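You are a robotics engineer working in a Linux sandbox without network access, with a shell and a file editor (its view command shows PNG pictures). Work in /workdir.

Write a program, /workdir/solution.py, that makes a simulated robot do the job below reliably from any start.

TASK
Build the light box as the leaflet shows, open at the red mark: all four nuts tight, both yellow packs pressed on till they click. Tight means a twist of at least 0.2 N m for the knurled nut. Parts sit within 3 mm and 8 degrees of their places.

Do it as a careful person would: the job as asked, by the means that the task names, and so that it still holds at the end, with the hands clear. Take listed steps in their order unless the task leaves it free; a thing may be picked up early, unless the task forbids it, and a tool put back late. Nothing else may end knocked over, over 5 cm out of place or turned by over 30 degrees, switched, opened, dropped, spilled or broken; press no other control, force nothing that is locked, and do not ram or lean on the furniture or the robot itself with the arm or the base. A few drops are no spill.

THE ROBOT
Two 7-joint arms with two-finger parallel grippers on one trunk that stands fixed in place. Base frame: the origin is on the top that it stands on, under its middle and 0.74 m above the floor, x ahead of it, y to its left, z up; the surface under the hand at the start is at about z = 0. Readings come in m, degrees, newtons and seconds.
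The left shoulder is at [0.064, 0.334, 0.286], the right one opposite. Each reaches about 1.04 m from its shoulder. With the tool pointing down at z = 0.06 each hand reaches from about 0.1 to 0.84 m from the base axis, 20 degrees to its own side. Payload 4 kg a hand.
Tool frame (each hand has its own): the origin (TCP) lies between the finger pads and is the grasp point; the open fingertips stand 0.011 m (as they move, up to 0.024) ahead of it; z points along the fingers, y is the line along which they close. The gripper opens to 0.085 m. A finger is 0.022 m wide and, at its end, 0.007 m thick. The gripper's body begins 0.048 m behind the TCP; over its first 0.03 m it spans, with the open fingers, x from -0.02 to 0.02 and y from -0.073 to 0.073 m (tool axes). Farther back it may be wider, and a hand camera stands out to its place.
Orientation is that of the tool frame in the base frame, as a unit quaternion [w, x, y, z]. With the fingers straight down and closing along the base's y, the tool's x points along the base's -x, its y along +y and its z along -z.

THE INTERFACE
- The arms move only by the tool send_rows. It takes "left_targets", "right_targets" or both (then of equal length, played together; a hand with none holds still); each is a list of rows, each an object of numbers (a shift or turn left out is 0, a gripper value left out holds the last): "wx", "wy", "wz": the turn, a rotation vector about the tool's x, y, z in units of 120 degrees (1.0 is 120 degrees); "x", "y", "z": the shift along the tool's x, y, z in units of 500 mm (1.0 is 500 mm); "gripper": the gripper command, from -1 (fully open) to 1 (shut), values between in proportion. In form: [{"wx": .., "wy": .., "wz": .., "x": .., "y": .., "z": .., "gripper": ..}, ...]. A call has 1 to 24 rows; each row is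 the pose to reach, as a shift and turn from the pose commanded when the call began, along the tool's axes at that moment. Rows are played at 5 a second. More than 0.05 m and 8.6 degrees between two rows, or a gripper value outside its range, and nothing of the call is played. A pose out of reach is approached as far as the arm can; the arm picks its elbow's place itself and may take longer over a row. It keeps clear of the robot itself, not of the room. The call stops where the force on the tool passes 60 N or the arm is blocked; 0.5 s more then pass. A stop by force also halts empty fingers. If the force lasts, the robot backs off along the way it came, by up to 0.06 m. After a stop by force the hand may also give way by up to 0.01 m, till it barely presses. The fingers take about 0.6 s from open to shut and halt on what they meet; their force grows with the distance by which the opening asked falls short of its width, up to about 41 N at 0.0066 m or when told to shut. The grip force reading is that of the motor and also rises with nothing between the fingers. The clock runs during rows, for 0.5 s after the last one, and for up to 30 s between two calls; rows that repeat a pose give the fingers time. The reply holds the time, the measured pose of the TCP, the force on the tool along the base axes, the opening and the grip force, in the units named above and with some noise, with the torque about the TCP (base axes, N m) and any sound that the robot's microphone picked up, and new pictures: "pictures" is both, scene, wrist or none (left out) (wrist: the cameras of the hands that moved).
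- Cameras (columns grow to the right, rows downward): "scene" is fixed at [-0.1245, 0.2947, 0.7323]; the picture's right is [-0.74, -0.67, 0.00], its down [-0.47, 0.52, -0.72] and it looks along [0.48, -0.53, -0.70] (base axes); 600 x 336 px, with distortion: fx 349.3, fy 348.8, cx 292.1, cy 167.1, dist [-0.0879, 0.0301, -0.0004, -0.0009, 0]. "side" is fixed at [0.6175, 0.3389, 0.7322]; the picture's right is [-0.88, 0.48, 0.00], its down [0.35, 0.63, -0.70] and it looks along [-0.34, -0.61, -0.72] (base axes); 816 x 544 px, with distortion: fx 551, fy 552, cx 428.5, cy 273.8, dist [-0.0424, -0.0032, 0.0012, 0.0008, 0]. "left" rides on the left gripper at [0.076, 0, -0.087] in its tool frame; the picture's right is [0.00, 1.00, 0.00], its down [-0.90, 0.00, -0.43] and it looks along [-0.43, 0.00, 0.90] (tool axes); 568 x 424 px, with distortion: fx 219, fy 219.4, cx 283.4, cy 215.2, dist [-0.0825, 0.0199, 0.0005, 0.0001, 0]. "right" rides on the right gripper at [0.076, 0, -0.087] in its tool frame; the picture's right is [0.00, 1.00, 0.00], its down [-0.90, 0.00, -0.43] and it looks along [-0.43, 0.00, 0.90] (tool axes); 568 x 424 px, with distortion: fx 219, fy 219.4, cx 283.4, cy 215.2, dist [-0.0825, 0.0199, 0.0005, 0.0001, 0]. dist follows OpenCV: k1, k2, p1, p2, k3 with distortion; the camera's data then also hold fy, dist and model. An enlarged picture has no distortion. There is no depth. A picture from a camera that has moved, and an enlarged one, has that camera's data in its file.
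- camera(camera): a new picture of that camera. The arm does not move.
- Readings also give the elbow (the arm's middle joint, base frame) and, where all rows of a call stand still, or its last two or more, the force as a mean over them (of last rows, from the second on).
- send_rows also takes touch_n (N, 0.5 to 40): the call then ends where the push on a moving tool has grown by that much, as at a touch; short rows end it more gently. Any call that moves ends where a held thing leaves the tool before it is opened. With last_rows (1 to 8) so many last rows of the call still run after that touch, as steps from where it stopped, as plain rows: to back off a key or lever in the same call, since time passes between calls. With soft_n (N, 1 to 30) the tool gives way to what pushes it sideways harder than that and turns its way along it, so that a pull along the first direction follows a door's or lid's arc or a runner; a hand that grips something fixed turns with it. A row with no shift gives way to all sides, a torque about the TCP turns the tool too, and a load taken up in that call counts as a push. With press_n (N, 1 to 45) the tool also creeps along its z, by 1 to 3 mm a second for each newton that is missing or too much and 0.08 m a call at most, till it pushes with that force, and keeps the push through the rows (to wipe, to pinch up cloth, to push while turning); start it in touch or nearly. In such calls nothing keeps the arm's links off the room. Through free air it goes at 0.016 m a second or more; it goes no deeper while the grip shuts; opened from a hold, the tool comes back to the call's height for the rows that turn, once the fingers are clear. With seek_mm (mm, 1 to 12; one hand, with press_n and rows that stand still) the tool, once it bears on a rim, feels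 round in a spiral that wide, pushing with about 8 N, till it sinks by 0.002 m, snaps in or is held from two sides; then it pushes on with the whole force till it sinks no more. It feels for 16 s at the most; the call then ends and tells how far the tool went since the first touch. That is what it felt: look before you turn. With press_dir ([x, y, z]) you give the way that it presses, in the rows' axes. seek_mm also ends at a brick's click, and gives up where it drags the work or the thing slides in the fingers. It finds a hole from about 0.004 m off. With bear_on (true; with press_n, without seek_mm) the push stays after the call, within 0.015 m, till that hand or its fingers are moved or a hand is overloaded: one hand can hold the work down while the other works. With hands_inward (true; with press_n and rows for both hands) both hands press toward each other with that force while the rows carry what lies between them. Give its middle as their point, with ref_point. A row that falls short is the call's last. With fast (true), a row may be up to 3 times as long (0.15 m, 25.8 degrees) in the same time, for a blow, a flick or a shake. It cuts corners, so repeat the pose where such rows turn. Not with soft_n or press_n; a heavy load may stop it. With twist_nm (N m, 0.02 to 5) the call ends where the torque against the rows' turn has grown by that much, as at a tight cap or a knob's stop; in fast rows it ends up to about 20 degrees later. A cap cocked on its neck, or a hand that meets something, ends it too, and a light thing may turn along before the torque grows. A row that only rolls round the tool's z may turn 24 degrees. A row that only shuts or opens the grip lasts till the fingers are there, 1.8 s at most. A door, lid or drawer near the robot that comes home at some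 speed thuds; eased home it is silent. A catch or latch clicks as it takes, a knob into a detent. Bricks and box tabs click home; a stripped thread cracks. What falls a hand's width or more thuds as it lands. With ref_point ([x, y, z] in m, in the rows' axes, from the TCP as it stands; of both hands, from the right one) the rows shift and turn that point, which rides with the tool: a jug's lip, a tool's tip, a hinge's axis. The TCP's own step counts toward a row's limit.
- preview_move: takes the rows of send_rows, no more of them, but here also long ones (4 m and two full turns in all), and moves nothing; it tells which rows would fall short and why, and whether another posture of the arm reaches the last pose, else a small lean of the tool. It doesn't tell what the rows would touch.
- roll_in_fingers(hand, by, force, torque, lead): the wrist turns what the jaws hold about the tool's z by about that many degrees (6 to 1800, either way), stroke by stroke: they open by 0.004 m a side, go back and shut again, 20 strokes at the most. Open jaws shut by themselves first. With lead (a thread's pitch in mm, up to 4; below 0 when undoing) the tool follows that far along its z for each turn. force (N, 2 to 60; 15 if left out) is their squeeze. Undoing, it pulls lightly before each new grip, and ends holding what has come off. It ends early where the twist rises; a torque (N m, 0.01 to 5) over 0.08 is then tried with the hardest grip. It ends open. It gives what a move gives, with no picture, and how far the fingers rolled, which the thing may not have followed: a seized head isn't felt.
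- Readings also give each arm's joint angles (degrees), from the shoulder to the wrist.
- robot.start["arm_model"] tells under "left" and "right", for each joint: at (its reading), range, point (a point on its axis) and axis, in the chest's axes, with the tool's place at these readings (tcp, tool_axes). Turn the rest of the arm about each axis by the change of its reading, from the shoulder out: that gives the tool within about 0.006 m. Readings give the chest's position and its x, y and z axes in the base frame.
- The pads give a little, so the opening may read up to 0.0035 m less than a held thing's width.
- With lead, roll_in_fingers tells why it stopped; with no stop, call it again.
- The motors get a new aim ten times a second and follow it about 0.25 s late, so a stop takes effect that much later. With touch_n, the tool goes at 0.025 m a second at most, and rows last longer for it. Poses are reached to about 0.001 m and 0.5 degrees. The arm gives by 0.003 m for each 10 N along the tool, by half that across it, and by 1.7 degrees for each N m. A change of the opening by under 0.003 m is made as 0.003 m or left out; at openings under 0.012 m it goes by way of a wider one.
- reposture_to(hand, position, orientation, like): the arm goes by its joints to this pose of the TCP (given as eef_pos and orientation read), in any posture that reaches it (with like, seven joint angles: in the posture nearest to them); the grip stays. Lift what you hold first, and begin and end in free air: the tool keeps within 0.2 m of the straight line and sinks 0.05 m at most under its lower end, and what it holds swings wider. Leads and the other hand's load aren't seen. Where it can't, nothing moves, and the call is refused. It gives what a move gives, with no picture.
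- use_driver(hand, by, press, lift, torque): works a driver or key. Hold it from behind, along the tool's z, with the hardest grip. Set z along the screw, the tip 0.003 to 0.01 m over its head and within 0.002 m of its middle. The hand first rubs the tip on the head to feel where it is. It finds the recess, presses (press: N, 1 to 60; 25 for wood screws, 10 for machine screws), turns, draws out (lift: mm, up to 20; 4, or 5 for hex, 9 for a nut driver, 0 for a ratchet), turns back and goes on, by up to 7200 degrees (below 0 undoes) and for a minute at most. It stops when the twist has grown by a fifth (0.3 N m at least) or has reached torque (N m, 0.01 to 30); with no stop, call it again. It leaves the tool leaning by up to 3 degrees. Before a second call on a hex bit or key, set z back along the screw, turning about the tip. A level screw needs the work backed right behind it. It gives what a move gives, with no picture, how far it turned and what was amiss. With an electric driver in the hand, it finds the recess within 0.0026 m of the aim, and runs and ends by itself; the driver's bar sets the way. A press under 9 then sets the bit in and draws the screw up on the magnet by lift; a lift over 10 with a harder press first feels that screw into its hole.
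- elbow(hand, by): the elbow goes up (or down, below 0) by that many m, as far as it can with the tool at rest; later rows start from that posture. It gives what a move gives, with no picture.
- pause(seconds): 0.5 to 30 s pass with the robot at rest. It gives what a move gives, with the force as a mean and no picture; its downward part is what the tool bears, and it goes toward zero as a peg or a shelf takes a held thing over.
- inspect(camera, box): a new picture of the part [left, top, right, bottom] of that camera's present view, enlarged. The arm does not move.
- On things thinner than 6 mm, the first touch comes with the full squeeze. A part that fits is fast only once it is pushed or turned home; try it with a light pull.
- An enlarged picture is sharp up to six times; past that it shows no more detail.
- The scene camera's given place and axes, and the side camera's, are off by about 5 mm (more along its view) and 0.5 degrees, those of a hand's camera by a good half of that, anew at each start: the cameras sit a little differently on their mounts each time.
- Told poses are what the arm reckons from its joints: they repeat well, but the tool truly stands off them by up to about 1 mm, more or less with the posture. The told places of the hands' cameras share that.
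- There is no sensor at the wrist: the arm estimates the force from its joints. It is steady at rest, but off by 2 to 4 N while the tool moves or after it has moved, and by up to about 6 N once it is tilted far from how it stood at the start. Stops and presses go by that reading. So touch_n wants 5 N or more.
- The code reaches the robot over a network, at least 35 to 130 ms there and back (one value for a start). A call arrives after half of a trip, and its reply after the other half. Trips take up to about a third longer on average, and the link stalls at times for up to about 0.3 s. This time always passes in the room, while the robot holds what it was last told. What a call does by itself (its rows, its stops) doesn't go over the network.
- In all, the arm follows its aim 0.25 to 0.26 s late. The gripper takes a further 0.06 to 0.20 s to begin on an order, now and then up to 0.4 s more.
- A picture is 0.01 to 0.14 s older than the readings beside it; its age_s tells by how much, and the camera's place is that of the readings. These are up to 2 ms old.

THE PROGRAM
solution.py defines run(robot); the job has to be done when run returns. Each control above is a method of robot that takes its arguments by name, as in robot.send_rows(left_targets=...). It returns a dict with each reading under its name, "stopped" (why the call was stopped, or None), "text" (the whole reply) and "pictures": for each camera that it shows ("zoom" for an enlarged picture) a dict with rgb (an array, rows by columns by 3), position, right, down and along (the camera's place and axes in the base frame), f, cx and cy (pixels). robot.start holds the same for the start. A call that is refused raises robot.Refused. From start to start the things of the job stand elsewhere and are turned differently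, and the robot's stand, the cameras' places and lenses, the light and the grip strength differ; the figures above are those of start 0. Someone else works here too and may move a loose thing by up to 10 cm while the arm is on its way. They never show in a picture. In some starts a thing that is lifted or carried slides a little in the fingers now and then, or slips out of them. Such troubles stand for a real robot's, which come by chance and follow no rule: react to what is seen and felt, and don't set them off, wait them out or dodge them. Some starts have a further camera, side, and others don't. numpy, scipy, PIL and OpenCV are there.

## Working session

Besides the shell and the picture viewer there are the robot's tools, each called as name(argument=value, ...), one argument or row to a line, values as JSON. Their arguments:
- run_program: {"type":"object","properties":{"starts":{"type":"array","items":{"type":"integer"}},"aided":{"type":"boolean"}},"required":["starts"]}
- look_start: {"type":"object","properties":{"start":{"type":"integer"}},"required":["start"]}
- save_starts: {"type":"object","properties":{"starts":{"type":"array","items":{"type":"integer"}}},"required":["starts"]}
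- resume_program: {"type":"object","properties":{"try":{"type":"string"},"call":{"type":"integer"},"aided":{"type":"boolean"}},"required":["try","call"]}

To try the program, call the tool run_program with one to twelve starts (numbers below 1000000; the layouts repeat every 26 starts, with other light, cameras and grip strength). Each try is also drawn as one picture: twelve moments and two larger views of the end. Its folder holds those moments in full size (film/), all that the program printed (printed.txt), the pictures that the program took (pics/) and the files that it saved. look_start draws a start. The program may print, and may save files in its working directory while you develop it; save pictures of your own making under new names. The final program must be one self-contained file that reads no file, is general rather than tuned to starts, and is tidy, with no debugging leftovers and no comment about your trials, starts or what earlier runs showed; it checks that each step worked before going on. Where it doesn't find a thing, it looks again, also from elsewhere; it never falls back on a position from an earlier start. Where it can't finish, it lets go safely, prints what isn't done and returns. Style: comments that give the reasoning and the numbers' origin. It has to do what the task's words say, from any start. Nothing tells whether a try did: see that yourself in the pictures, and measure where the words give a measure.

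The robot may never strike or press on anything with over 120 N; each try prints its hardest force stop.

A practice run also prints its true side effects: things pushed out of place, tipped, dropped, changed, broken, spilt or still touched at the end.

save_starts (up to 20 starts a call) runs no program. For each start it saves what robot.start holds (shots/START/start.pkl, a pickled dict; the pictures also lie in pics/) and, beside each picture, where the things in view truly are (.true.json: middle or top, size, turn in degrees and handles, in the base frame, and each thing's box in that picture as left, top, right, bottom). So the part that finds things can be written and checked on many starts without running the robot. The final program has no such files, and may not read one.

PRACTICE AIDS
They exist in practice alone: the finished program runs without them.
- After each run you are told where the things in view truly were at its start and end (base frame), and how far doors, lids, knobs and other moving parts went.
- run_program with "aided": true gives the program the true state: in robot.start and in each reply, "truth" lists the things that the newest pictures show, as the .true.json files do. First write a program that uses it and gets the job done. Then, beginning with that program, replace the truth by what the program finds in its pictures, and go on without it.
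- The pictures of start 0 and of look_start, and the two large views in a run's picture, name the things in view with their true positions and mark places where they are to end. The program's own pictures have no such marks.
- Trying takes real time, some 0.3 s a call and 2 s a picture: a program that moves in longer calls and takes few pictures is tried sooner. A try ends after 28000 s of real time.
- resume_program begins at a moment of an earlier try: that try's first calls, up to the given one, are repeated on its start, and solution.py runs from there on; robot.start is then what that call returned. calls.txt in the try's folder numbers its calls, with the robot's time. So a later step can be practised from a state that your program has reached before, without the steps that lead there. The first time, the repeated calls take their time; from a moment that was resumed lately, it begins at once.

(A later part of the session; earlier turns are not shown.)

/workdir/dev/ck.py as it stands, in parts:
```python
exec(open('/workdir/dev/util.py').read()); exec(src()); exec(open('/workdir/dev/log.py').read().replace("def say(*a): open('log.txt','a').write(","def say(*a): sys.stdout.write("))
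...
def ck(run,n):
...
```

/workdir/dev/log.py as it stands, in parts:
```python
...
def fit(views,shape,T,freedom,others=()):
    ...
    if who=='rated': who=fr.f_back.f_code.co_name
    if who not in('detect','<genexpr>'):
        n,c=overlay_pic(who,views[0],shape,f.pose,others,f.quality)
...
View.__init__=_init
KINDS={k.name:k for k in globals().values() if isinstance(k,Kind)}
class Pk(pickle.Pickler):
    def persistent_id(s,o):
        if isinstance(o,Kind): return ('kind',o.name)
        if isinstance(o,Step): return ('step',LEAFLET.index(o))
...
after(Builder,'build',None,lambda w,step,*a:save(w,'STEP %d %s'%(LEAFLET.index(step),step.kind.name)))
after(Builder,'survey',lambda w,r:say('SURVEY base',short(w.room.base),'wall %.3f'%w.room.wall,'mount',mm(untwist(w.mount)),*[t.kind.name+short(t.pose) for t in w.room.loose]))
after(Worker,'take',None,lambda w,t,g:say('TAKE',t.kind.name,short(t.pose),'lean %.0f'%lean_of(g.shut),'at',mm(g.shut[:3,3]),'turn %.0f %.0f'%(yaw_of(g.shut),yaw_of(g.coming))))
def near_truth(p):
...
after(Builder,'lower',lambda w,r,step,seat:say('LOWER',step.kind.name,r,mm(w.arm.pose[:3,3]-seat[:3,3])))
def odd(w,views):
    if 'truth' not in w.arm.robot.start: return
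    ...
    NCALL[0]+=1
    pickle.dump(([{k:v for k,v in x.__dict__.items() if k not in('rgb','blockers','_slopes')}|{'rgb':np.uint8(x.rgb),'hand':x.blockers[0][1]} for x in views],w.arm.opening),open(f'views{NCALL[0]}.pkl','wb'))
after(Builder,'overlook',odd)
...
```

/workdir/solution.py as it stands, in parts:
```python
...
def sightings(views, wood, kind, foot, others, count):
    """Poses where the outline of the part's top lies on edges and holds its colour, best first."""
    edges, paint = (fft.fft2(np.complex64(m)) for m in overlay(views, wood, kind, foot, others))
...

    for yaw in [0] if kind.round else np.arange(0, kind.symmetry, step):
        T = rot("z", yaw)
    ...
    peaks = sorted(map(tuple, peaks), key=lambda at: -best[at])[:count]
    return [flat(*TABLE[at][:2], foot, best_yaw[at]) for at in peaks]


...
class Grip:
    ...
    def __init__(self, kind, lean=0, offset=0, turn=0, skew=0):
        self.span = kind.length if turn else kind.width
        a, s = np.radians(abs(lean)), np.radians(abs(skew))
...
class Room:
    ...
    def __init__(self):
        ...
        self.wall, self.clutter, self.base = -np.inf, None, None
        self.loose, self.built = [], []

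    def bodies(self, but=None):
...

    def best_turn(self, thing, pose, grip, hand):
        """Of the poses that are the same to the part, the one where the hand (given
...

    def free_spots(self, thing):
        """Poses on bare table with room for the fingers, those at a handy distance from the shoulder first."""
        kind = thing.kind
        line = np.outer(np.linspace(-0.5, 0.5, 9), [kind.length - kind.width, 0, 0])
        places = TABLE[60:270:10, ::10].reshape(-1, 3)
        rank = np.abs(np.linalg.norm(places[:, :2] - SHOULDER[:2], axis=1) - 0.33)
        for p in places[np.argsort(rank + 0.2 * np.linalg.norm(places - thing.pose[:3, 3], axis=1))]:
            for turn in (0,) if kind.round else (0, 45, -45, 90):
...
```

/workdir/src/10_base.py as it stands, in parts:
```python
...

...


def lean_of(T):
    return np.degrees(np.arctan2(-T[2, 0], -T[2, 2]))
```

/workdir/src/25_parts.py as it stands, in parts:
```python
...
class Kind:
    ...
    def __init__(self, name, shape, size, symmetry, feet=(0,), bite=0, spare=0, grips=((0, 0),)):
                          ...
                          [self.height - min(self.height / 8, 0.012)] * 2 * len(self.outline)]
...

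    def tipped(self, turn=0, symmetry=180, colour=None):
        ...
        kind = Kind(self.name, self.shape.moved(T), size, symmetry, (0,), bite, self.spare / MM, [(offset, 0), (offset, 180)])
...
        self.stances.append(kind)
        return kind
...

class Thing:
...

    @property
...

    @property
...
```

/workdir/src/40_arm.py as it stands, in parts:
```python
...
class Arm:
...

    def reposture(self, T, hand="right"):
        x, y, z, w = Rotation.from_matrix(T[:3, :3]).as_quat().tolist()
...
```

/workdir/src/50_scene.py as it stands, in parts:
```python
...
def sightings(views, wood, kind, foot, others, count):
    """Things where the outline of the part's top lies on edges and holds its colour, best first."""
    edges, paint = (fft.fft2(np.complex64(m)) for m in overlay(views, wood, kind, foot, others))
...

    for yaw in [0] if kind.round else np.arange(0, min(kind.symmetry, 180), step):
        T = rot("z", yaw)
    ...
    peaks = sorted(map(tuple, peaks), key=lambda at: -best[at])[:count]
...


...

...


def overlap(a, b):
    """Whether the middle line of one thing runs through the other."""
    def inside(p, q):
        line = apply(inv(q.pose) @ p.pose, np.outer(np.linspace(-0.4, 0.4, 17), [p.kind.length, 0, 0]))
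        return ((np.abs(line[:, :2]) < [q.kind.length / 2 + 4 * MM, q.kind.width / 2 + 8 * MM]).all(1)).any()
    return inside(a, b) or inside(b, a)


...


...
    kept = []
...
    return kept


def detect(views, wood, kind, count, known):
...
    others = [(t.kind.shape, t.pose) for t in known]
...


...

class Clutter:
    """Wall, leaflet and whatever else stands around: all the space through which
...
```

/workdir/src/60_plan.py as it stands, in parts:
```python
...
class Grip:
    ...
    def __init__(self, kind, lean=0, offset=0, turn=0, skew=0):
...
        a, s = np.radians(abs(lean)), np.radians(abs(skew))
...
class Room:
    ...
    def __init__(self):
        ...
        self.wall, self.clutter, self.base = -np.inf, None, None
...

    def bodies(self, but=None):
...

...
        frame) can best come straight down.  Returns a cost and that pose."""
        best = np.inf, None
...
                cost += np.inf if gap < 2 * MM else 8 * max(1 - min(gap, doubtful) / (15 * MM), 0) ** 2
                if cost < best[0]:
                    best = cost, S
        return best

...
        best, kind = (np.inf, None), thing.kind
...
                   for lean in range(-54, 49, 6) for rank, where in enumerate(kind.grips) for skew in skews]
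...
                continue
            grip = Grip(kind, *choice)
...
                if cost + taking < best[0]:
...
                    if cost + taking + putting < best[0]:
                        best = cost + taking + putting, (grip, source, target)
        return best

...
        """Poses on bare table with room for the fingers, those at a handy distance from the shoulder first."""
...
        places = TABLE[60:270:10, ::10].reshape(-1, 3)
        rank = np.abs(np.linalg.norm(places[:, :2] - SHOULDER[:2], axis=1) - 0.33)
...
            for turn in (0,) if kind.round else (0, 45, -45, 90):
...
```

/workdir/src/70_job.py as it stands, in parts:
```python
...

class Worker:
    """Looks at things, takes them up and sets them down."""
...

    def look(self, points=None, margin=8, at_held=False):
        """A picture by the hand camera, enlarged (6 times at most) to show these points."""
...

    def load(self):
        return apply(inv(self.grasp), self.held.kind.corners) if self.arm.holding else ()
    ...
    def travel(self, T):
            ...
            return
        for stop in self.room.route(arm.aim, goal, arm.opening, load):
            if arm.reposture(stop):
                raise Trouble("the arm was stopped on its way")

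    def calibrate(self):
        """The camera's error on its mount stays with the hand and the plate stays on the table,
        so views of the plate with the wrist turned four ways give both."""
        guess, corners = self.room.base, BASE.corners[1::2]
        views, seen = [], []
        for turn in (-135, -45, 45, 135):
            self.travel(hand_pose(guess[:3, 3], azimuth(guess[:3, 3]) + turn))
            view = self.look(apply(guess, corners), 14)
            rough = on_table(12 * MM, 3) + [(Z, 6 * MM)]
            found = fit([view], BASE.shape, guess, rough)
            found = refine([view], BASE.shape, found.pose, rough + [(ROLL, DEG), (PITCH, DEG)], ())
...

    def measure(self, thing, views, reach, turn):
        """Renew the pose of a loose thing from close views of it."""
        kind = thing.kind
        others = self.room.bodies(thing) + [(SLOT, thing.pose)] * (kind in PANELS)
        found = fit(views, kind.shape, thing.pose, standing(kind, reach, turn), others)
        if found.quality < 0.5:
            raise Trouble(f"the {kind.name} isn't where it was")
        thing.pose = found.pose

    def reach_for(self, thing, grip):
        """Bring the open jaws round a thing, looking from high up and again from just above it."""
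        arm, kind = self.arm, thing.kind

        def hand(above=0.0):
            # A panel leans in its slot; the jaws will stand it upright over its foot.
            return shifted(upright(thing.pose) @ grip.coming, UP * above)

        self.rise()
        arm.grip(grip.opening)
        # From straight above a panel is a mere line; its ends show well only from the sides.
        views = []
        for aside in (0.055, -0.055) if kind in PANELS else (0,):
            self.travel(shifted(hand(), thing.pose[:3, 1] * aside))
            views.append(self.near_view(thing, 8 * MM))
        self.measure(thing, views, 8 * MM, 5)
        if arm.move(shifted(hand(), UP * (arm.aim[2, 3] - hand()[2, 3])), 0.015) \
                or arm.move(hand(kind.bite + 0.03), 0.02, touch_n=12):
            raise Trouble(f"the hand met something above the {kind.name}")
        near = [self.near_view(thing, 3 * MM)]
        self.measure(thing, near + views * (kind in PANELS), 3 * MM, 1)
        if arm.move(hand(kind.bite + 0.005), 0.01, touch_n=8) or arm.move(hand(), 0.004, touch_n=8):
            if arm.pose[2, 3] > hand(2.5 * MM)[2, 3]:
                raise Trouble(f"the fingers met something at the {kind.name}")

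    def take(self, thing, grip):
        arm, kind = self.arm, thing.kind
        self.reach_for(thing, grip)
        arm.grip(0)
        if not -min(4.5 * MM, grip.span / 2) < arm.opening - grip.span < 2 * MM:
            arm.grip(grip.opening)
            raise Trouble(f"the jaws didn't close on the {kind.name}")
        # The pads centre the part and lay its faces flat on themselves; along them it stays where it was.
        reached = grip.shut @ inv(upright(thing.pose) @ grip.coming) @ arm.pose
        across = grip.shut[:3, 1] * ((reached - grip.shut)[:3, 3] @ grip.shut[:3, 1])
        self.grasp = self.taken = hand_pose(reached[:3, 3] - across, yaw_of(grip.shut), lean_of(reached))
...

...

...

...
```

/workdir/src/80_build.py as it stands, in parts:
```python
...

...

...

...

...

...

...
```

```bash
cd /workdir
sed -i 's/^print=_print$/print=_print; fit=_fit/' dev/ck.py
python - <<'P'
exec(open('dev/ed.py').read())
# ---- parts
sub('src/25_parts.py',"        self.stances, self.before, self.tip = [self], self, frame()\n","        self.stances, self.before, self.tip, self.axis = [self], self, frame(), UP * self.round\n")
sub('src/25_parts.py',"        kind.stances, kind.before, kind.tip, kind.colour = self.stances, self, inv(T), colour or self.name\n",
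"        kind.stances, kind.before, kind.tip, kind.axis = self.stances, self, inv(T), apply(R, self.axis)\n        kind.colour = colour or self.name\n")
between('src/25_parts.py','class Thing:',None,'''class Thing:
    def __init__(self, kind, pose, quality=1.0):
        self.kind, self.pose, self.quality = kind, pose, quality

    @property
    def middle(self):
        return apply(self.pose, UP * self.kind.height / 2)

    @property
    def gripped(self):
        """Its pose in the jaws, which stand a panel that leans in its slot upright over its foot."""
        roll = np.degrees(np.arcsin(self.pose[2, 1]))
        return self.pose @ rot("x", -roll if self.kind in PANELS and abs(roll) < 4 else 0)
''')
sub('src/10_base.py','''def lean_of(T):''','''def above(hand, height):
    """The hand drawn back upward in the plane of its pads, as it has to for a part that leans sideways."""
    return shifted(hand, unit(UP - hand[:3, 1] * hand[2, 1]) * height)


def lean_of(T):''')
# ---- scene
sub('src/50_scene.py','"""Poses where the outline of the part\'s top lies on edges and holds its colour, best first."""','"""Things where the outline of the part\'s top lies on edges and holds its colour, best first."""')
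sub('src/50_scene.py',"np.arange(0, kind.symmetry, step):","np.arange(0, min(kind.symmetry, 180), step):")
sub('src/50_scene.py',"    return [flat(*TABLE[at][:2], foot, best_yaw[at]) for at in peaks]\n",
"    return [Thing(kind, flat(*TABLE[at][:2], foot, best_yaw[at] + turn), best[at])\n            for at in peaks for turn in range(0, kind.symmetry, 180)]\n")
between('src/50_scene.py','def overlap(a, b):','class Clutter','''def askew(kind, reach, turn):
    """The freedom of a part that may have fallen: all but the spin of a round one."""
    turns = [(axis, turn * DEG) for axis in (ROLL, PITCH, YAW) if abs(axis[3:] @ kind.axis) < 0.5]
    return about(frame(UP * kind.height / 2), [(axis, reach) for axis in (X, Y, Z)] + turns)


def overlap(a, b):
    """Whether the middle line of one thing runs through the other."""
    def inside(p, q):
        line = apply(inv(q.pose) @ p.pose, np.outer(np.linspace(-0.4, 0.4, 17), [p.kind.length, 0, 0]))
        return ((np.abs(line[:, :2]) < [q.kind.length / 2 + 4 * MM, q.kind.width / 2 + 8 * MM]).all(1)).any()
    return inside(a, b) or inside(b, a)


def rated(views, wood, guess, freedom, others):
    """The guess fitted in the three nearest views.  In many pictures real parts scored over 0.75 and look-alikes under 0.7."""
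    kind, P = guess.kind, apply(guess.pose, guess.kind.skin)
    views = sorted(views, key=lambda v: np.linalg.norm(v.pose[:3, 3] - P[0]) / (v.shows(P).mean() + 1e-3))[:3]
    found = fit(views, kind.shape, guess.pose, freedom, others + [(SLOT, guess.pose)] * (kind in PANELS))
    colour = min(colour_at(views, wood, kind.colour, apply(found.pose, kind.skin), others) / 0.2, 1)
    sunk = max(-apply(found.pose, kind.corners)[:, 2].min() - 2 * MM, 0)
    return Thing(kind, found.pose, found.quality * colour * (1 - sunk / 0.02))


def best_first(things, taken=()):
    """The things by quality, without those in the place of a better one or of a taken one."""
    kept = []
    for thing in sorted(things, key=lambda t: -t.quality):
        if not any(overlap(thing, t) for t in [*taken, *kept]):
            kept.append(thing)
    return kept


def detect(views, wood, kind, count, known):
    """Up to count parts, as they are laid out for the job, that are none of the known things."""
    others = [(t.kind.shape, t.pose) for t in known]
    things = [rated(views, wood, guess, standing(kind, 6 * MM, 3), others)
              for foot in kind.feet for guess in sightings(views, wood, kind, foot, others, count + 4)]
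    return [t for t in best_first(things, known) if t.quality > 0.68][:count]


def hunt(views, wood, kind, feet, others, count, guesses=()):
    """What may be a part of this kind in any stance, also aslant, at about one of these heights."""
    guesses = list(guesses)
    for stance in kind.stances:
        found = [t for foot in feet for t in sightings(views, wood, stance, foot, others, count)]
        guesses += sorted(found, key=lambda t: -t.quality)[:3 * count]
    return best_first(rated(views, wood, t, askew(t.kind, 7 * MM, 10), others) for t in guesses)


''')
# ---- plan
sub('src/60_plan.py',"self.span = kind.length if turn else kind.width","self.span = kind.length if turn == 90 else kind.width")
sub('src/60_plan.py',"        self.loose, self.built = [], []\n","        # bumps are the hand's poses at which a grip has failed.\n        self.loose, self.built, self.bumps = [], [], []\n")
between('src/60_plan.py','    def best_turn(','    def free_spots','''    def handiest(self, poses, hand, opening, thing, load, swung=False):
        """Of these poses of a thing, the one where the hand (given in its
        frame) can best come straight down.  Returns a cost and that pose."""
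        best = np.inf, None
        for S in poses:
            low = S @ hand
            high, q = raised(low, load), np.abs(posture(low))
            # Prefer the fingers upright, the wrist near the middle of its range, and the arm not swung round behind its column.
            slant = np.degrees(np.arccos(np.clip(-low[2, 2], -1, 1)))
            cost = slant / 16 + q[6] / 100 + max(q[0] - 80, 0) / 10
            cost += 3 * sum(np.abs(low - T).max() < 0.2 and apart(low, T) < 0.012 for T in self.bumps)
            if cost < best[0] and slant < 58 and reachable(low) and reachable(high):
                way = [above(low, z) for z in np.arange(0, high[2, 3] - low[2, 3] + 0.02, 0.02)]
                gap, doubtful = self.clearance(way, opening, load if swung else (), but=thing)
                cost += np.inf if gap < 2 * MM else 8 * max(1 - min(gap, doubtful) / (15 * MM), 0) ** 2
                if cost < best[0]:
                    best = cost, S
        return best

    def plan(self, thing, goals, stance, skews=(0,)):
        """A grip that suits the thing and one of the goals, where it is to stand in this stance: its cost and (grip,
        pose to take it at, pose to put it at).  The hand leans only as far as reach, obstacles or tipping ask for."""
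        best, kind = (np.inf, None), thing.kind
        tip = frame() if stance is kind else kind.tip
        sources = [thing.gripped @ rot("z", turn) for turn in range(0, 360, kind.symmetry)]
        goals = [T @ rot("z", turn) for T in goals for turn in range(0, 360, min(stance.symmetry, 180))]
        choices = [(rank * 0.7 + abs(skew) / 8, lean, *where, skew)
                   for lean in range(-54, 49, 6) for rank, where in enumerate(kind.grips) for skew in skews]
        for cost, *choice in sorted(choices, key=lambda choice: choice[0] + abs(choice[1]) / 8):
            if cost + abs(choice[0]) / 16 >= best[0]:
                continue
            grip = Grip(kind, *choice)
            if grip.fits and (tip @ grip.shut)[2, 2] < -0.5:
                taking, source = self.handiest(sources, grip.coming, grip.opening, thing, grip.load, choice[-1] != 0)
                if cost + taking < best[0]:
                    putting, target = self.handiest(goals, tip @ grip.shut, grip.opening, thing, grip.load)
                    if cost + taking + putting < best[0]:
                        best = cost + taking + putting, (grip, source, target)
        return best

''')
sub('src/60_plan.py','''    def free_spots(self, thing):
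        """Poses on bare table with room for the fingers, those at a handy distance from the shoulder first."""
        kind = thing.kind
        line = np.outer(np.linspace(-0.5, 0.5, 9), [kind.length - kind.width, 0, 0])
''','''    def free_spots(self, kind, near):
        """Poses on bare table with room for the fingers, those at a handy distance from the shoulder first."""
        line = np.outer(np.linspace(-0.5, 0.5, 9), [max(kind.length - kind.width, 0), 0, 0])
''')
sub('src/60_plan.py',"places - thing.pose[:3, 3], axis=1","places - near, axis=1")
P
sed -n '/def free_spots/,/def way_is_clear/p' src/60_plan.py
```

```text
    def free_spots(self, kind, near):
        """Poses on bare table with room for the fingers, those at a handy distance from the shoulder first."""
        line = np.outer(np.linspace(-0.5, 0.5, 9), [max(kind.length - kind.width, 0), 0, 0])
        places = TABLE[60:270:10, ::10].reshape(-1, 3)
        rank = np.abs(np.linalg.norm(places[:, :2] - SHOULDER[:2], axis=1) - 0.33)
        for p in places[np.argsort(rank + 0.2 * np.linalg.norm(places - near, axis=1))]:
            for turn in (0,) if kind.round else (0, 45, -45, 90):
                T = flat(*p, azimuth(p) + turn)
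                P, room = apply(T, line) + UP * 0.013, kind.width / 2 + 0.022
                if P[:, 1].min() > self.wall + 0.09 and self.clutter.bare_table(P).min() > room and all(
                        solid.distance(apply(inv(S), P)).min() > room for shape, S in self.bodies() for solid in shape.solids):
                    yield T

    def way_is_clear(self, A, B, opening, load):
```

```bash
cd /workdir && python - <<'P'
exec(open('dev/ed.py').read())
J='src/70_job.py'
between(J,'    def look(self','    def load(self)','''    def zoom(self, camera, wide, points, margin):
        """The part of a camera's wide view that shows these points, enlarged 6 times at most."""
        uv = np.clip(wide.project(points), 0, wide.size)
        low, high = uv.min(0) - margin, uv.max(0) + margin
        half = np.clip(((high - low) / wide.size).max(), 1 / 6, 1) * wide.size / 2
        middle = np.clip((low + high) / 2, half, wide.size - half)
        return self.arm.picture(camera, np.rint(np.r_[middle - half, middle + half]).astype(int).tolist())

    def look(self, points=None, margin=8, at_held=False):
        """A view by the hand camera: all of it, or enlarged to these points."""
        wide = self.foresee(self.arm.pose)
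        picture = self.arm.picture("right") if points is None else self.zoom("right", wide, points, margin)
        return View(picture, self.mount, wide.blockers[:1 if at_held else 2])

''')
sub('src/40_arm.py','''    def reposture(self''','''    def picture(self, camera, box=None):
        self.call("inspect", self.aim, camera=camera, box=box) if box else self.call("camera", self.aim, camera=camera)
        return self.state["pictures"]["zoom" if box else camera]

    def reposture(self''')
sub(J,'''        for stop in self.room.route(arm.aim, goal, arm.opening, load):
            if arm.reposture(stop):
                raise Trouble("the arm was stopped on its way")
''','''        for stop in self.room.route(arm.aim, goal, arm.opening, load):
            self.swing(stop)

    def swing(self, T, halvings=2):
        """The robot refuses some wide swings whole, but makes them in halves."""
        try:
            if self.arm.reposture(T):
                raise Trouble("the arm was stopped on its way")
        except Refused:
            if not halvings:
                raise
            for stop in links((posture(self.arm.aim) + posture(T)) / 2)[1], T:
                self.swing(stop, halvings - 1)
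''')
between(J,'    def measure(self','    def take(self','''    def measure(self, thing, views, reach, turn):
        """Renew the pose of a loose thing from close views of it."""
        kind = thing.kind
        others = self.room.bodies(thing) + [(SLOT, thing.pose)] * (kind in PANELS)
        found = fit(views, kind.shape, thing.pose, standing(kind, reach, turn), others)
        if found.quality < 0.5:
            raise Trouble(f"the {kind.name} isn't where it was")
        thing.pose = found.pose

    def examine(self, guess):
        """What enlarged views from three sides make of a thing: its stance, its pose and how well that fits."""
        room, views = self.room, []
        corners = np.vstack([apply(guess.pose, guess.kind.corners) + (x, y, 0) for x, y in rectangle(0.04, 0.04)])
        eye = [*guess.middle[:2], max(0.31, guess.middle[2] + 0.25)]

        def merit(hand):
            free = reachable(hand) and min(room.clearance([hand], self.arm.opening)) > 0.01
            return free, round(self.foresee(hand).shows(corners).mean(), 1)

        for side in np.c_[circle(2, n=3), np.zeros(3)]:
            turns = [hand_pose((0, 0, 0), azimuth(eye) + turn) for turn in (0, 60, -60, 120, -120)]
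            self.travel(max((shifted(T, eye + side * out - apply(T, self.camera[:3, 3]))
                             for out in (0.13, 0.09, 0.05, 0, -0.05) for T in turns), key=merit))
            views.append(self.look(corners, 4))
        feet = np.unique(np.maximum(guess.pose[2, 3] + np.array([-0.01, 0, 0.01]), 0))
        return hunt(views, self.wood, guess.kind, feet, room.bodies(), 1, [guess])[0]

    def reach_for(self, thing, grip):
        """Bring the open jaws round a thing, looking from high up and again from just above it."""
        arm, kind = self.arm, thing.kind

        def hand(height=0.0):
            return above(thing.gripped @ grip.coming, height)

        self.rise()
        arm.grip(grip.opening)
        # From straight above a panel is a mere line; its ends show well only from the sides.
        views = []
        for aside in (0.055, -0.055) if kind in PANELS else (0,):
            self.travel(shifted(hand(kind.bite + 0.03), upright(thing.pose)[:3, 1] * aside))
            views.append(self.near_view(thing, 8 * MM))
        self.measure(thing, views, 8 * MM, 5)
        near = hand(kind.bite + 0.03)
        if arm.move(shifted(near, UP * (arm.aim[2, 3] - near[2, 3])), 0.015) or arm.move(near, 0.02, touch_n=12):
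            raise Trouble(f"the hand met something above the {kind.name}")
        self.measure(thing, [self.near_view(thing, 3 * MM)] + views * (kind in PANELS), 3 * MM, 1)
        if arm.move(hand(kind.bite + 0.005), 0.01, touch_n=8) or arm.move(hand(), 0.004, touch_n=8):
            if arm.pose[2, 3] > hand(2.5 * MM)[2, 3]:
                raise Trouble(f"the fingers met something at the {kind.name}")

''')
between(J,'    def take(self','    def gauge(self','''    def take(self, thing, grip):
        """A thing that can't be taken is looked for anew, and then tried in another grip."""
        arm, room, kind = self.arm, self.room, thing.kind
        try:
            self.reach_for(thing, grip)
            arm.grip(0)
            if not -min(4.5 * MM, grip.span / 2) < arm.opening - grip.span < 2 * MM:
                arm.grip(grip.opening)
                raise Trouble(f"the jaws didn't close on the {kind.name}")
        except Trouble:
            room.bumps.append(thing.gripped @ grip.coming)
            raise
        finally:
            room.loose.remove(thing)
        # The pads centre the part and lay its faces flat on themselves; along them it stays where it was.
        reached = grip.shut @ inv(thing.gripped @ grip.coming) @ arm.pose
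        across = grip.shut[:3, 1] * ((reached - grip.shut)[:3, 3] @ grip.shut[:3, 1])
        self.grasp = self.taken = hand_pose(reached[:3, 3] - across, yaw_of(grip.shut), lean_of(reached))
        self.held, arm.holding, thing.pose = thing, grip.span, arm.pose @ inv(self.grasp)
        # Draw it gently off its peg or out of its slot.
        arm.move(above(arm.aim, 0.03), 0.008)

''')
sub(J,'''    def release(self):''','''    def show(self):
        """Measure a held panel, which its own hand sees edge on, with the other hand's camera.  Shown
        both ways round, that camera's error cancels, except along the fingers; the own camera gives that."""
        arm, kind, shifts = self.arm, self.held.kind, []
        middle = inv(self.grasp) @ frame(UP * kind.height / 2)
        for yaw in (0, 180):
            self.travel(hand_pose(SHOWING, yaw))
            arm.reposture(WATCHING, "left")
            guess = arm.pose @ inv(self.grasp)
            picture = self.zoom("left", View(arm.picture("left")), apply(guess, kind.corners), 14)
            view = View(picture, blockers=self.foresee(arm.pose).blockers[:1])
            freedom = about(frame(UP * kind.height / 2), [(X, 0.015), (Y, 0.008), (Z, 0.015), (PITCH, 8 * DEG)])
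            found = fit([view], kind.shape, guess, freedom)
            if found.quality > 0.5:
                shifts.append(untwist(inv(guess @ self.grasp @ middle) @ found.pose @ self.grasp @ middle))
        arm.reposture(PARKED, "left")
        if len(shifts) == 2:
            held = middle @ twist(np.mean(shifts, 0) * [1, 0, 1, 0, 1, 0]) @ inv(middle) @ inv(self.grasp)
            view = self.look(apply(arm.pose @ held, kind.corners), 16, at_held=True)
            found = fit([view], kind.shape, arm.pose @ held, about(inv(held), [(Y, MM), (Z, 0.008)]))
            self.grasp = self.taken = inv(found.pose) @ arm.pose

    def release(self):''')
between(J,'    def set_down(self',None,'''    def set_down(self, T, stance):
        """Put the held part on the table or its holder, in this stance; it is let go only
        once it stands.  The push also turns back a part that has pivoted in the jaws."""
        arm, kind = self.arm, self.held.kind
        hand = T @ (frame() if stance is kind else kind.tip) @ self.taken
        self.travel(hand)
        arm.move(above(hand, kind.bite + 0.01), 0.02, touch_n=12)
        arm.move(above(hand, -0.003), 0.002, touch_n=12 if kind in PANELS else 6)
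        if arm.pose[2, 3] > hand[2, 3] + kind.bite:
            raise Trouble(f"something is in the way of setting the {kind.name} down")
        self.held.kind, self.held.pose = stance, T
        self.room.loose.append(self.held)
        self.release()

    def relay(self, thing, stance, worth):
        """Move a part to open table in whatever grip it allows, if that costs less than worth."""
        room, kind = self.room, thing.kind
        skews = range(-45, 46, 15) if kind in (RAIL, BAR, PACK) and thing.pose[2, 3] < 5 * MM else (0,)
        cost, plan = room.plan(thing, list(islice(room.free_spots(stance, thing.middle), 12)), stance, skews)
        if cost < worth:
            grip, thing.pose, target = plan
            self.take(thing, grip)
            self.set_down(target, stance)
        return cost < worth

    def stand_up(self, thing):
        """Tip a fallen part back, a quarter turn at a time; from a tight spot it is first moved as it lies."""
        while thing.kind.before is not thing.kind:
            if not self.relay(thing, thing.kind.before, 14):
                if not self.relay(thing, thing.kind, 16) or not self.relay(thing, thing.kind.before, 30):
                    return self.relay(thing, thing.kind.before, 30) and self.stand_up(thing)
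        return True
''')
sub(J,'''class Worker:''','''# The left hand: out of the way, and looking at what the right one holds up over the middle of the table.
PARKED, WATCHING, SHOWING = hand_pose([0.3, 0.55, 0.36], 40), hand_pose([0.35, 0.42, 0.34], 90, 42), [0.35, -0.02, 0.3]


class Worker:''')
B='src/80_build.py'
sub(B,"guesses = sightings(views, self.wood, BASE, 0, [], 3) +","guesses = [t.pose for t in sightings(views, self.wood, BASE, 0, [], 3)] +")
between(B,'    def survey(self):','    def guide(self','''    def survey(self):
        """Find the base, the parts that are still to go in, and what else stands around."""
        room = self.room
        self.arm.reposture(PARKED, "left")
        views = self.overlook()
        self.find_base(views)
        if not self.calibrated:
            self.calibrate()
            for view in views:
                view.mount = self.mount
            # Tall things first, since they hide the low ones.
            for kind in (POST, BACKDROP, DIFFUSER, RAIL, BAR, PUCK, PACK, NUT):
                room.loose += detect(views, self.wood, kind, self.missing(kind), [Thing(BASE, room.base)] + room.loose)
        else:
            room.loose = [t for t in room.loose if self.unmoved(t, views)]
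        room.clutter = Clutter(views, self.wood, room.bodies())
        room.wall = room.clutter.wall
        if self.missing(self.todo[0].kind):
            self.recover(self.todo[0], views)
            room.clutter = Clutter(views, self.wood, room.bodies())

    def unmoved(self, thing, views):
        found = rated(views, self.wood, thing, standing(thing.kind, 2 * MM, 1), self.room.bodies(thing))
        return found.quality > 0.68 and np.linalg.norm(found.middle - thing.middle) < 4 * MM

    def missing(self, kind):
        return sum(step.kind is kind for step in self.todo) - sum(t.kind in kind.stances for t in self.room.loose)

    def recover(self, step, views):
        """Look for parts that were dropped or moved: on the table, the base and the holders, and at their place in the box."""
        room, kind = self.room, step.kind
        guesses = hunt(views, self.wood, kind, (0, 0.012, 0.022), room.bodies(), self.missing(kind) + 2)
        sure = [t for t in guesses[:4] if t.quality > 0.85]
        for guess in sure + [Thing(kind, room.base @ step.place)] + [t for t in guesses[len(sure):4] if t.quality > 0.45]:
            if self.missing(kind):
                thing = self.examine(guess)
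                if thing.quality > 0.7 and all(np.linalg.norm(thing.middle - t.middle) > 0.015 for t in room.loose):
                    room.loose.append(thing)

    def fetch(self, step):
        """Take up the handiest part for this step; returns its place, turned to suit the hand.
        A part that has fallen goes first, since it may be in the way of the others."""
        room, kind = self.room, step.kind
        things = [t for t in room.loose if t.kind in kind.stances]
        if not things:
            raise Trouble(f"no loose {kind.name} is in sight")
        for thing in things[::-1]:
            if self.stand_up(thing):
                goals = [room.base @ step.place]
                cost, plan = room.plan(thing, goals, kind)
        
''')
P
```

```text
(no output)
```

```bash
cd /workdir && python - <<'P'
exec(open('dev/ed.py').read())
J='src/70_job.py'; B='src/80_build.py'
between(J,'''            if not self.relay(thing, thing.kind.before, 14):''',None,'''            if not self.relay(thing, thing.kind.before, 16):
                self.relay(thing, thing.kind, 20)
                if not self.relay(thing, thing.kind.before, 40):
                    return False
        return True
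''')
between(B,'    def fetch(self','    def guide(self','''    def fetch(self, step):
        """Take up the handiest part for this step; returns its place, turned to suit the hand.
        One that has fallen over or onto the base goes first, since it may be in the way of the others."""
        room, kind = self.room, step.kind
        things, goals = [t for t in room.loose if t.kind in kind.stances], [room.base @ step.place]
        things = [t for t in things if t.kind is not kind and self.stand_up(t)] or [t for t in things if t.kind is kind]
        if not things:
            raise Trouble(f"no {kind.name} is in sight that the hand can get at")
        cost, plan, thing = min((room.plan(t, goals, kind) + (t,) for t in things),
                                key=lambda option: option[0] - 20 * overlap(option[2], Thing(BASE, room.base)))
        if cost > 12 and kind not in PANELS and self.relay(thing, kind, cost - 4):
            cost, plan = room.plan(thing, goals, kind)
        if plan is None:
            raise Trouble(f"the hand can't get at the {kind.name}")
        grip, thing.pose, target = plan
        self.take(thing, grip)
        return inv(room.base) @ target

''')
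between(B,'''        ring = circle(2.6 * MM''','''    def spot(self''','''        ring = circle(2.6 * MM, n=6)[[0, 3, 1, 4, 2, 5]]
        for attempt, offsets in enumerate(([(0, 0)], [(0, 0)], [(0, 0), *ring])):
            seat = self.sight(step.kind, place)
            slide = np.abs(untwist(self.taken @ inv(self.grasp))) > np.repeat([2 * MM, 0.7 * DEG], 3)
            if step.kind in PANELS and (attempt or slide.any()):
                self.show()
                seat = self.sight(step.kind, place)
            if any(self.lower(step, shifted(seat, (x, y, 0))) for x, y in offsets):
                return
        raise Trouble(f"the {step.kind.name} doesn't go into its place")

''')
between(B,'    def left_in_place(self','    def press_home','''    def in_place(self, step, thing):
        """Whether a part that was found after a mishap has stayed in its place or slid into it."""
        kind, off = step.kind, inv(self.room.base @ step.place) @ thing.pose
        miss = apply(off, UP * kind.height / 2) - UP * kind.height / 2
        miss[2] -= np.clip(miss[2], 0, THREAD * (kind is NUT))
        straight = off[2, 2] > np.cos(4 * DEG) and (kind.round or abs(wrap(yaw_of(off), kind.symmetry)) < 4)
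        return thing.kind is kind and straight and np.linalg.norm(miss) < 2.5 * MM and (self.clicked or kind is not PACK)

''')
between(B,'    def build(self','def run(','''    def build(self, step):
        room, kind = self.room, step.kind
        part = next((t for t in room.loose if self.in_place(step, t)), None)
        if part:
            room.loose.remove(part)
        else:
            self.insert(step, self.fetch(step))
            if kind is PACK:
                self.press_home()
            self.release()
            part = self.spot(step)
            if part is None:
                raise Trouble(f"the {kind.name} isn't seen in its place")
        if kind is NUT:
            self.tighten(part)
        room.built.append(Thing(kind, step.place))
        self.clicked = False

    def put_back(self):
        """Empty the hand: where the part came from, or else on open table."""
        if self.arm.holding:
            kind = self.held.kind
            try:
                self.set_down(self.held.pose, kind)
            except Dropped:
                raise
            except Trouble:
                for T in islice(self.room.free_spots(kind, self.held.middle), 1):
                    self.set_down(T, kind)

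    def work(self):
        failures, unsure = 0, not self.surveys
        while self.todo and failures < 8:
            try:
                if unsure:
                    self.put_back()
                    self.survey()
                self.build(self.todo[0])
            except Trouble as trouble:
                print(f"{self.todo[0].kind.name}: {trouble}")
                failures, unsure = failures + 1, True
            else:
                self.todo.pop(0)
                failures, unsure = 0, False


''')
# harness
L='dev/log.py'
sub(L,"KINDS={k.name:k for k in globals().values() if isinstance(k,Kind)}","def kname(k): return k.name+('' if k is k.stances[0] else '/%d'%k.stances.index(k))\nKINDS={kname(s):s for k in list(globals().values()) if isinstance(k,Kind) for s in k.stances}")
sub(L,"return ('kind',o.name)","return ('kind',kname(o))")
sub(L,"if who not in('detect','<genexpr>'):","if who not in('detect','<genexpr>','<listcomp>','hunt','unmoved'):")
sub(L,"*[t.kind.name+short(t.pose) for t in w.room.loose]","*[kname(t.kind)+short(t.pose) for t in w.room.loose]")
sub(L,"say('TAKE',t.kind.name,","say('TAKE',kname(t.kind),")
sub(L,"def odd(w,views):",'''def dump(views,name,extra): pickle.dump(([{k:v for k,v in x.__dict__.items() if k not in('rgb','blockers','_slopes')}|{'rgb':np.uint8(x.rgb),'hand':x.blockers[0][1]} for x in views],extra),open(name,'wb'))
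def tell(t): return '%s q %.2f %s tilt %.0f'%(kname(t.kind),t.quality,mm(t.middle),np.degrees(np.arccos(min(t.pose[2,2],1))))
_hunt=hunt
def hunt(views,wood,kind,feet,others,count,guesses=()):
    r=_hunt(views,wood,kind,feet,others,count,guesses)
    if W[0] is None: return r
    if guesses:
        n=[overlay_pic('examine '+kname(r[0].kind),v,r[0].kind.shape,r[0].pose,others,r[0].quality)[0] for v in views]
        say('EXAMINE',n,tell(guesses[0]),'->',tell(r[0]),*near_truth(r[0].middle)); open('ev.txt','a').write('   exam %d %s %s\\n'%(n[0],tell(r[0]),' '.join(map(str,near_truth(r[0].middle)))))
        dump(views,f'exam{n[0]}.pkl',(W[0].arm.opening,wood,kname(guesses[0].kind),guesses[0].pose,[(kname(t.kind),t.pose) for t in W[0].room.loose]+[(kname(t.kind),W[0].room.base@t.pose) for t in W[0].room.built]+[('base',W[0].room.base)],TRUTH[0]))
    else: say('HUNT',*[tell(t)+';' for t in r[:5]])
    return r
after(Worker,'show',lambda w,r:say('  SHOWN',*near_truth(apply(w.arm.pose@inv(w.grasp),UP*w.held.kind.height/2))))
after(Worker,'relay',lambda w,r,t,st,worth:say('RELAY',kname(t.kind),kname(st),worth,r))
after(Room,'plan',lambda room,r,t,*a:say('  PLAN',kname(t.kind),mm(t.middle),'cost %.1f'%r[0]))
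def odd(w,views):''')
s=open(L).read(); i=s.index("    pickle.dump(([{k:v for k,v in x.__dict__",s.index("def odd(")); j=s.index("\n",i)
open(L,'w').write(s[:i]+"    dump(views,f'views{NCALL[0]}.pkl',w.arm.opening)"+s[j:])
P
cat > dev/inj.py <<'P'

# ---- injected slips: INJ = {kind name: how many}; the jaws open a little at a random moment after the take
INJ=globals().get('INJ') or {}
BOX=globals().get('BOX',.25)
rng=np.random.default_rng(0); _fetch=Builder.fetch
def fetch(w,step):
    global rng
    place=_fetch(w,step); arm=w.arm; kind=step.kind
    if INJ.get(kind.name,0)>0:
        INJ[kind.name]-=1; rng=np.random.default_rng(int(abs(arm.pose[0,3])*1e6))
        T=raised(arm.aim,w.load()); phase='rise'
        if rng.random()<BOX:
            phase='box'; w.travel(shifted(w.room.base@place@w.grasp,(*rng.normal(0,.006,2),0))); T=arm.aim
        else: T=shifted(arm.aim,(T-arm.aim)[:3,3]*rng.random())
        s={NUT:35,PACK:25,PUCK:20,BAR:5,RAIL:5,POST:4}.get(kind,2.5)
        arm.move(T@rot('y',np.clip(rng.normal(0,s),-45,45))@rot('x',np.clip(rng.normal(0,s/2 if kind not in(BAR,RAIL) else 12),-25,25)),.02)
        p=(arm.pose@inv(w.grasp))[:3,3]; arm.grip(arm.holding+.008); arm.call('pause',arm.aim,seconds=1.5)
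        w.rise(); save(w,'DROPPED')
        raise Dropped(f'INJECTED {phase} {mm(p)}')
    return place
Builder.fetch=fetch
P
cat > dev/x16.py <<'P'

INJ={'puck':1,'post':2}
def main(w):
    w.todo=LEAFLET[:5]; w.work()
P
./build.sh dev/log.py dev/x16.py dev/inj.py && python - <<'P'
exec(open('/workdir/dev/ck.py').read())
w=ck('025_start10',int(sorted(int(f.split('/')[-1][:-4]) for f in glob.glob('runs/025_start10/ck/*'))[0])); room=w.room; room.bumps=[]
for t in room.loose:
    t0=time.time(); st=[s for s in LEAFLET if s.kind is t.kind][0]; c,p=room.plan(t,[room.base@st.place],t.kind); print('     %.1fs'%(time.time()-t0), p and round(lean_of(p[0].shut)))
for part in (PUCK,POST,NUT,PACK,BAR):
    for k in part.stances[1:]:
        T=next(room.free_spots(k,np.array([.3,-.2,0]))); t=Thing(k,T); room.loose.append(t); t0=time.time()
        c,p=room.plan(t,list(islice(room.free_spots(k.before,t.middle),12)),k.before); room.loose.remove(t)
        print('     %.1fs'%(time.time()-t0),k.size*1e3, p and (round(lean_of(p[1]@p[0].shut)),round(lean_of(p[2]@k.tip@p[0].shut))))
P
```

```text
  PLAN post (427.2 -252.1 65.0) cost 4.1
     0.3s 0
  PLAN post (493.1 -184.3 65.0) cost 4.7
     0.3s 0
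  PLAN post (490.9 -254.1 65.0) cost 4.1
     0.3s 0
  PLAN post (429.5 -182.1 65.0) cost 4.2
     0.3s 0
  PLAN backdrop (465.2 239.5 59.0) cost 8.1
     0.1s -18
  PLAN diffuser (386.3 235.2 58.9) cost 8.0
     0.1s -6
  PLAN diffuser (426.4 237.4 58.9) cost 8.6
     0.1s -6
  PLAN rail (318.8 217.7 16.0) cost inf
     0.1s None
  PLAN rail (263.5 208.8 16.0) cost 0.6
     0.0s 0
  PLAN light bar (237.9 13.1 18.0) cost 0.7
     0.0s 0
  PLAN light bar (152.8 63.2 6.0) cost 1.0
     0.0s 0
  PLAN puck (49.6 -205.7 12.0) cost 6.3
     0.5s 30
  PLAN pack (245.6 -130.8 10.0) cost 0.6
     0.0s 0
  PLAN pack (216.9 -387.1 10.0) cost 9.7
     0.1s -54
  PLAN nut (162.2 -160.4 8.0) cost 1.8
     0.2s 12
  PLAN nut (358.1 -281.6 8.0) cost 0.7
     0.3s 0
  PLAN nut (253.1 -319.8 8.0) cost 1.8
     0.1s 12
  PLAN nut (144.1 -80.2 8.0) cost 0.8
     0.3s 0
  PLAN puck/1 (380.0 -360.0 25.0) cost inf
     0.1s [24. 50. 50.] None
  PLAN post/1 (380.0 -340.0 12.0) cost 8.9
     0.3s [110.  24.  24.] (36, -54)
  PLAN nut/1 (340.0 -220.0 13.0) cost inf
     0.0s [16. 26. 26.] None
  PLAN nut/2 (340.0 -220.0 8.0) cost 7.4
     0.9s [26. 26. 16.] (36, -54)
  PLAN pack/1 (340.0 -220.0 25.0) cost inf
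     0.0s [20. 22. 50.] None
  PLAN pack/2 (380.0 -360.0 11.0) cost inf
     0.1s [20. 50. 22.] None
  PLAN light bar/1 (340.0 -220.0 102.0) cost inf
     0.1s [ 12.  24. 204.] None
  PLAN light bar/2 (400.0 -340.0 6.0) cost 9.2
     0.1s [204.  24.  12.] (36, -54)
```

```bash
cd /workdir && python - <<'P'
exec(open('/workdir/dev/ck.py').read())
room=Room()
for k in (PUCK.stances[1],NUT.stances[1],PACK.stances[1],PACK.stances[2],BAR.stances[1]):
    for where in k.grips:
        for lean in (-54,-48,-42,-36,36,42,48):
            g=Grip(k,lean,*where)
            if (k.tip@g.shut)[2,2]>-.5: continue
            b=hand_balls(g.opening); d=k.body.distance(apply(g.coming,b[:,:3]))-b[:,3]
            z=[(apply(T,b[:,:3])[:,2]-b[:,3])[b[:,3]>.005] for T in (g.coming,k.tip@g.shut)]
            print(kname(k),where,lean,g.fits,'%.1f'%(d.min()*1e3),(b[d.argmin()]*1e3).round(),'table %.1f %.1f'%(z[0].min()*1e3,z[1].min()*1e3))
P
```

```text
puck/1 (np.float64(3.9999999999999947), 0) 36 True 6.5 [-7. 36. 14.  4.] table 44.4 23.9
puck/1 (np.float64(3.9999999999999947), 0) 42 True 6.5 [-7. 36. 14.  4.] table 31.9 27.3
puck/1 (np.float64(3.9999999999999947), 0) 48 True 6.5 [-7. 36. 14.  4.] table 17.8 30.5
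puck/1 (np.float64(3.9999999999999947), 180) -54 True 6.5 [-7. 36. 14.  4.] table 35.5 33.4
puck/1 (np.float64(3.9999999999999947), 180) -48 True 6.5 [-7. 36. 14.  4.] table 38.8 20.6
puck/1 (np.float64(3.9999999999999947), 180) -42 True 6.5 [-7. 36. 14.  4.] table 41.8 6.3
puck/1 (np.float64(3.9999999999999947), 180) -36 True 6.5 [-7. 36. 14.  4.] table 44.4 -8.1
nut/1 (np.float64(7.9999999999999964), 0) 36 True 5.5 [-7. 23. 11.  4.] table 31.3 22.8
nut/1 (np.float64(7.9999999999999964), 0) 42 True 5.5 [-7. 23. 11.  4.] table 22.5 26.0
nut/1 (np.float64(7.9999999999999964), 0) 48 True 5.5 [-7. 23. 11.  4.] table 8.2 29.0
nut/1 (np.float64(7.9999999999999964), 180) -54 True 5.5 [ 7. 23.  1.  4.] table 22.9 31.8
nut/1 (np.float64(7.9999999999999964), 180) -48 True 5.5 [ 7. 23.  1.  4.] table 26.0 22.7
nut/1 (np.float64(7.9999999999999964), 180) -42 True 5.5 [ 7. 23.  1.  4.] table 28.9 8.2
nut/1 (np.float64(7.9999999999999964), 180) -36 True 5.5 [ 0. 23.  1.  4.] table 31.3 -6.5
pack/1 (np.float64(5.999999999999995), 0) 36 True 5.5 [-7. 20. 11.  4.] table 42.6 22.6
pack/1 (np.float64(5.999999999999995), 0) 42 True 5.5 [-7. 20. 11.  4.] table 34.2 25.9
pack/1 (np.float64(5.999999999999995), 0) 48 True 5.5 [-7. 20. 11.  4.] table 19.9 28.9
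pack/1 (np.float64(5.999999999999995), 180) -54 True 5.5 [ 0. 20.  1.  4.] table 34.2 31.7
pack/1 (np.float64(5.999999999999995), 180) -48 True 5.5 [ 0. 20.  1.  4.] table 37.4 22.9
pack/1 (np.float64(5.999999999999995), 180) -42 True 5.5 [ 7. 20. -9.  4.] table 40.2 8.3
pack/1 (np.float64(5.999999999999995), 180) -36 True 5.5 [ 0. 20.  1.  4.] table 42.6 -6.3
pack/2 (np.float64(6.000000000000002), 0) 36 True 5.5 [-7. 35. 14.  4.] table 32.5 23.6
pack/2 (np.float64(6.000000000000002), 0) 42 True 5.5 [-7. 35. 14.  4.] table 20.4 27.0
pack/2 (np.float64(6.000000000000002), 0) 48 True 5.5 [-7. 35. 14.  4.] table 6.3 30.1
pack/2 (np.float64(6.000000000000002), 180) -54 True 5.5 [-7. 35. 14.  4.] table 23.7 33.0
pack/2 (np.float64(6.000000000000002), 180) -48 True 5.5 [-7. 35. 14.  4.] table 27.0 20.6
pack/2 (np.float64(6.000000000000002), 180) -42 True 5.5 [-7. 35. 14.  4.] table 29.9 6.3
pack/2 (np.float64(6.000000000000002), 180) -36 True 5.5 [-7. 35. 14.  4.] table 32.5 -8.1
light bar/1 (np.float64(9.999999999999979), 0) 36 True 4.5 [-7. 20. 11.  4.] table 192.5 22.6
light bar/1 (np.float64(9.999999999999979), 0) 42 True 4.5 [-7. 20. 11.  4.] table 184.1 25.8
light bar/1 (np.float64(9.999999999999979), 0) 48 True 4.5 [-7. 20. 11.  4.] table 169.8 28.8
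light bar/1 (np.float64(9.999999999999979), 180) -54 True 4.5 [-7. 20. 19.  4.] table 184.2 31.6
light bar/1 (np.float64(9.999999999999979), 180) -48 True 4.5 [-7. 20. 19.  4.] table 187.3 22.8
light bar/1 (np.float64(9.999999999999979), 180) -42 True 4.5 [-7. 20. 19.  4.] table 190.1 8.3
light bar/1 (np.float64(9.999999999999979), 180) -36 True 4.5 [-7. 20. 19.  4.] table 192.5 -6.4
```

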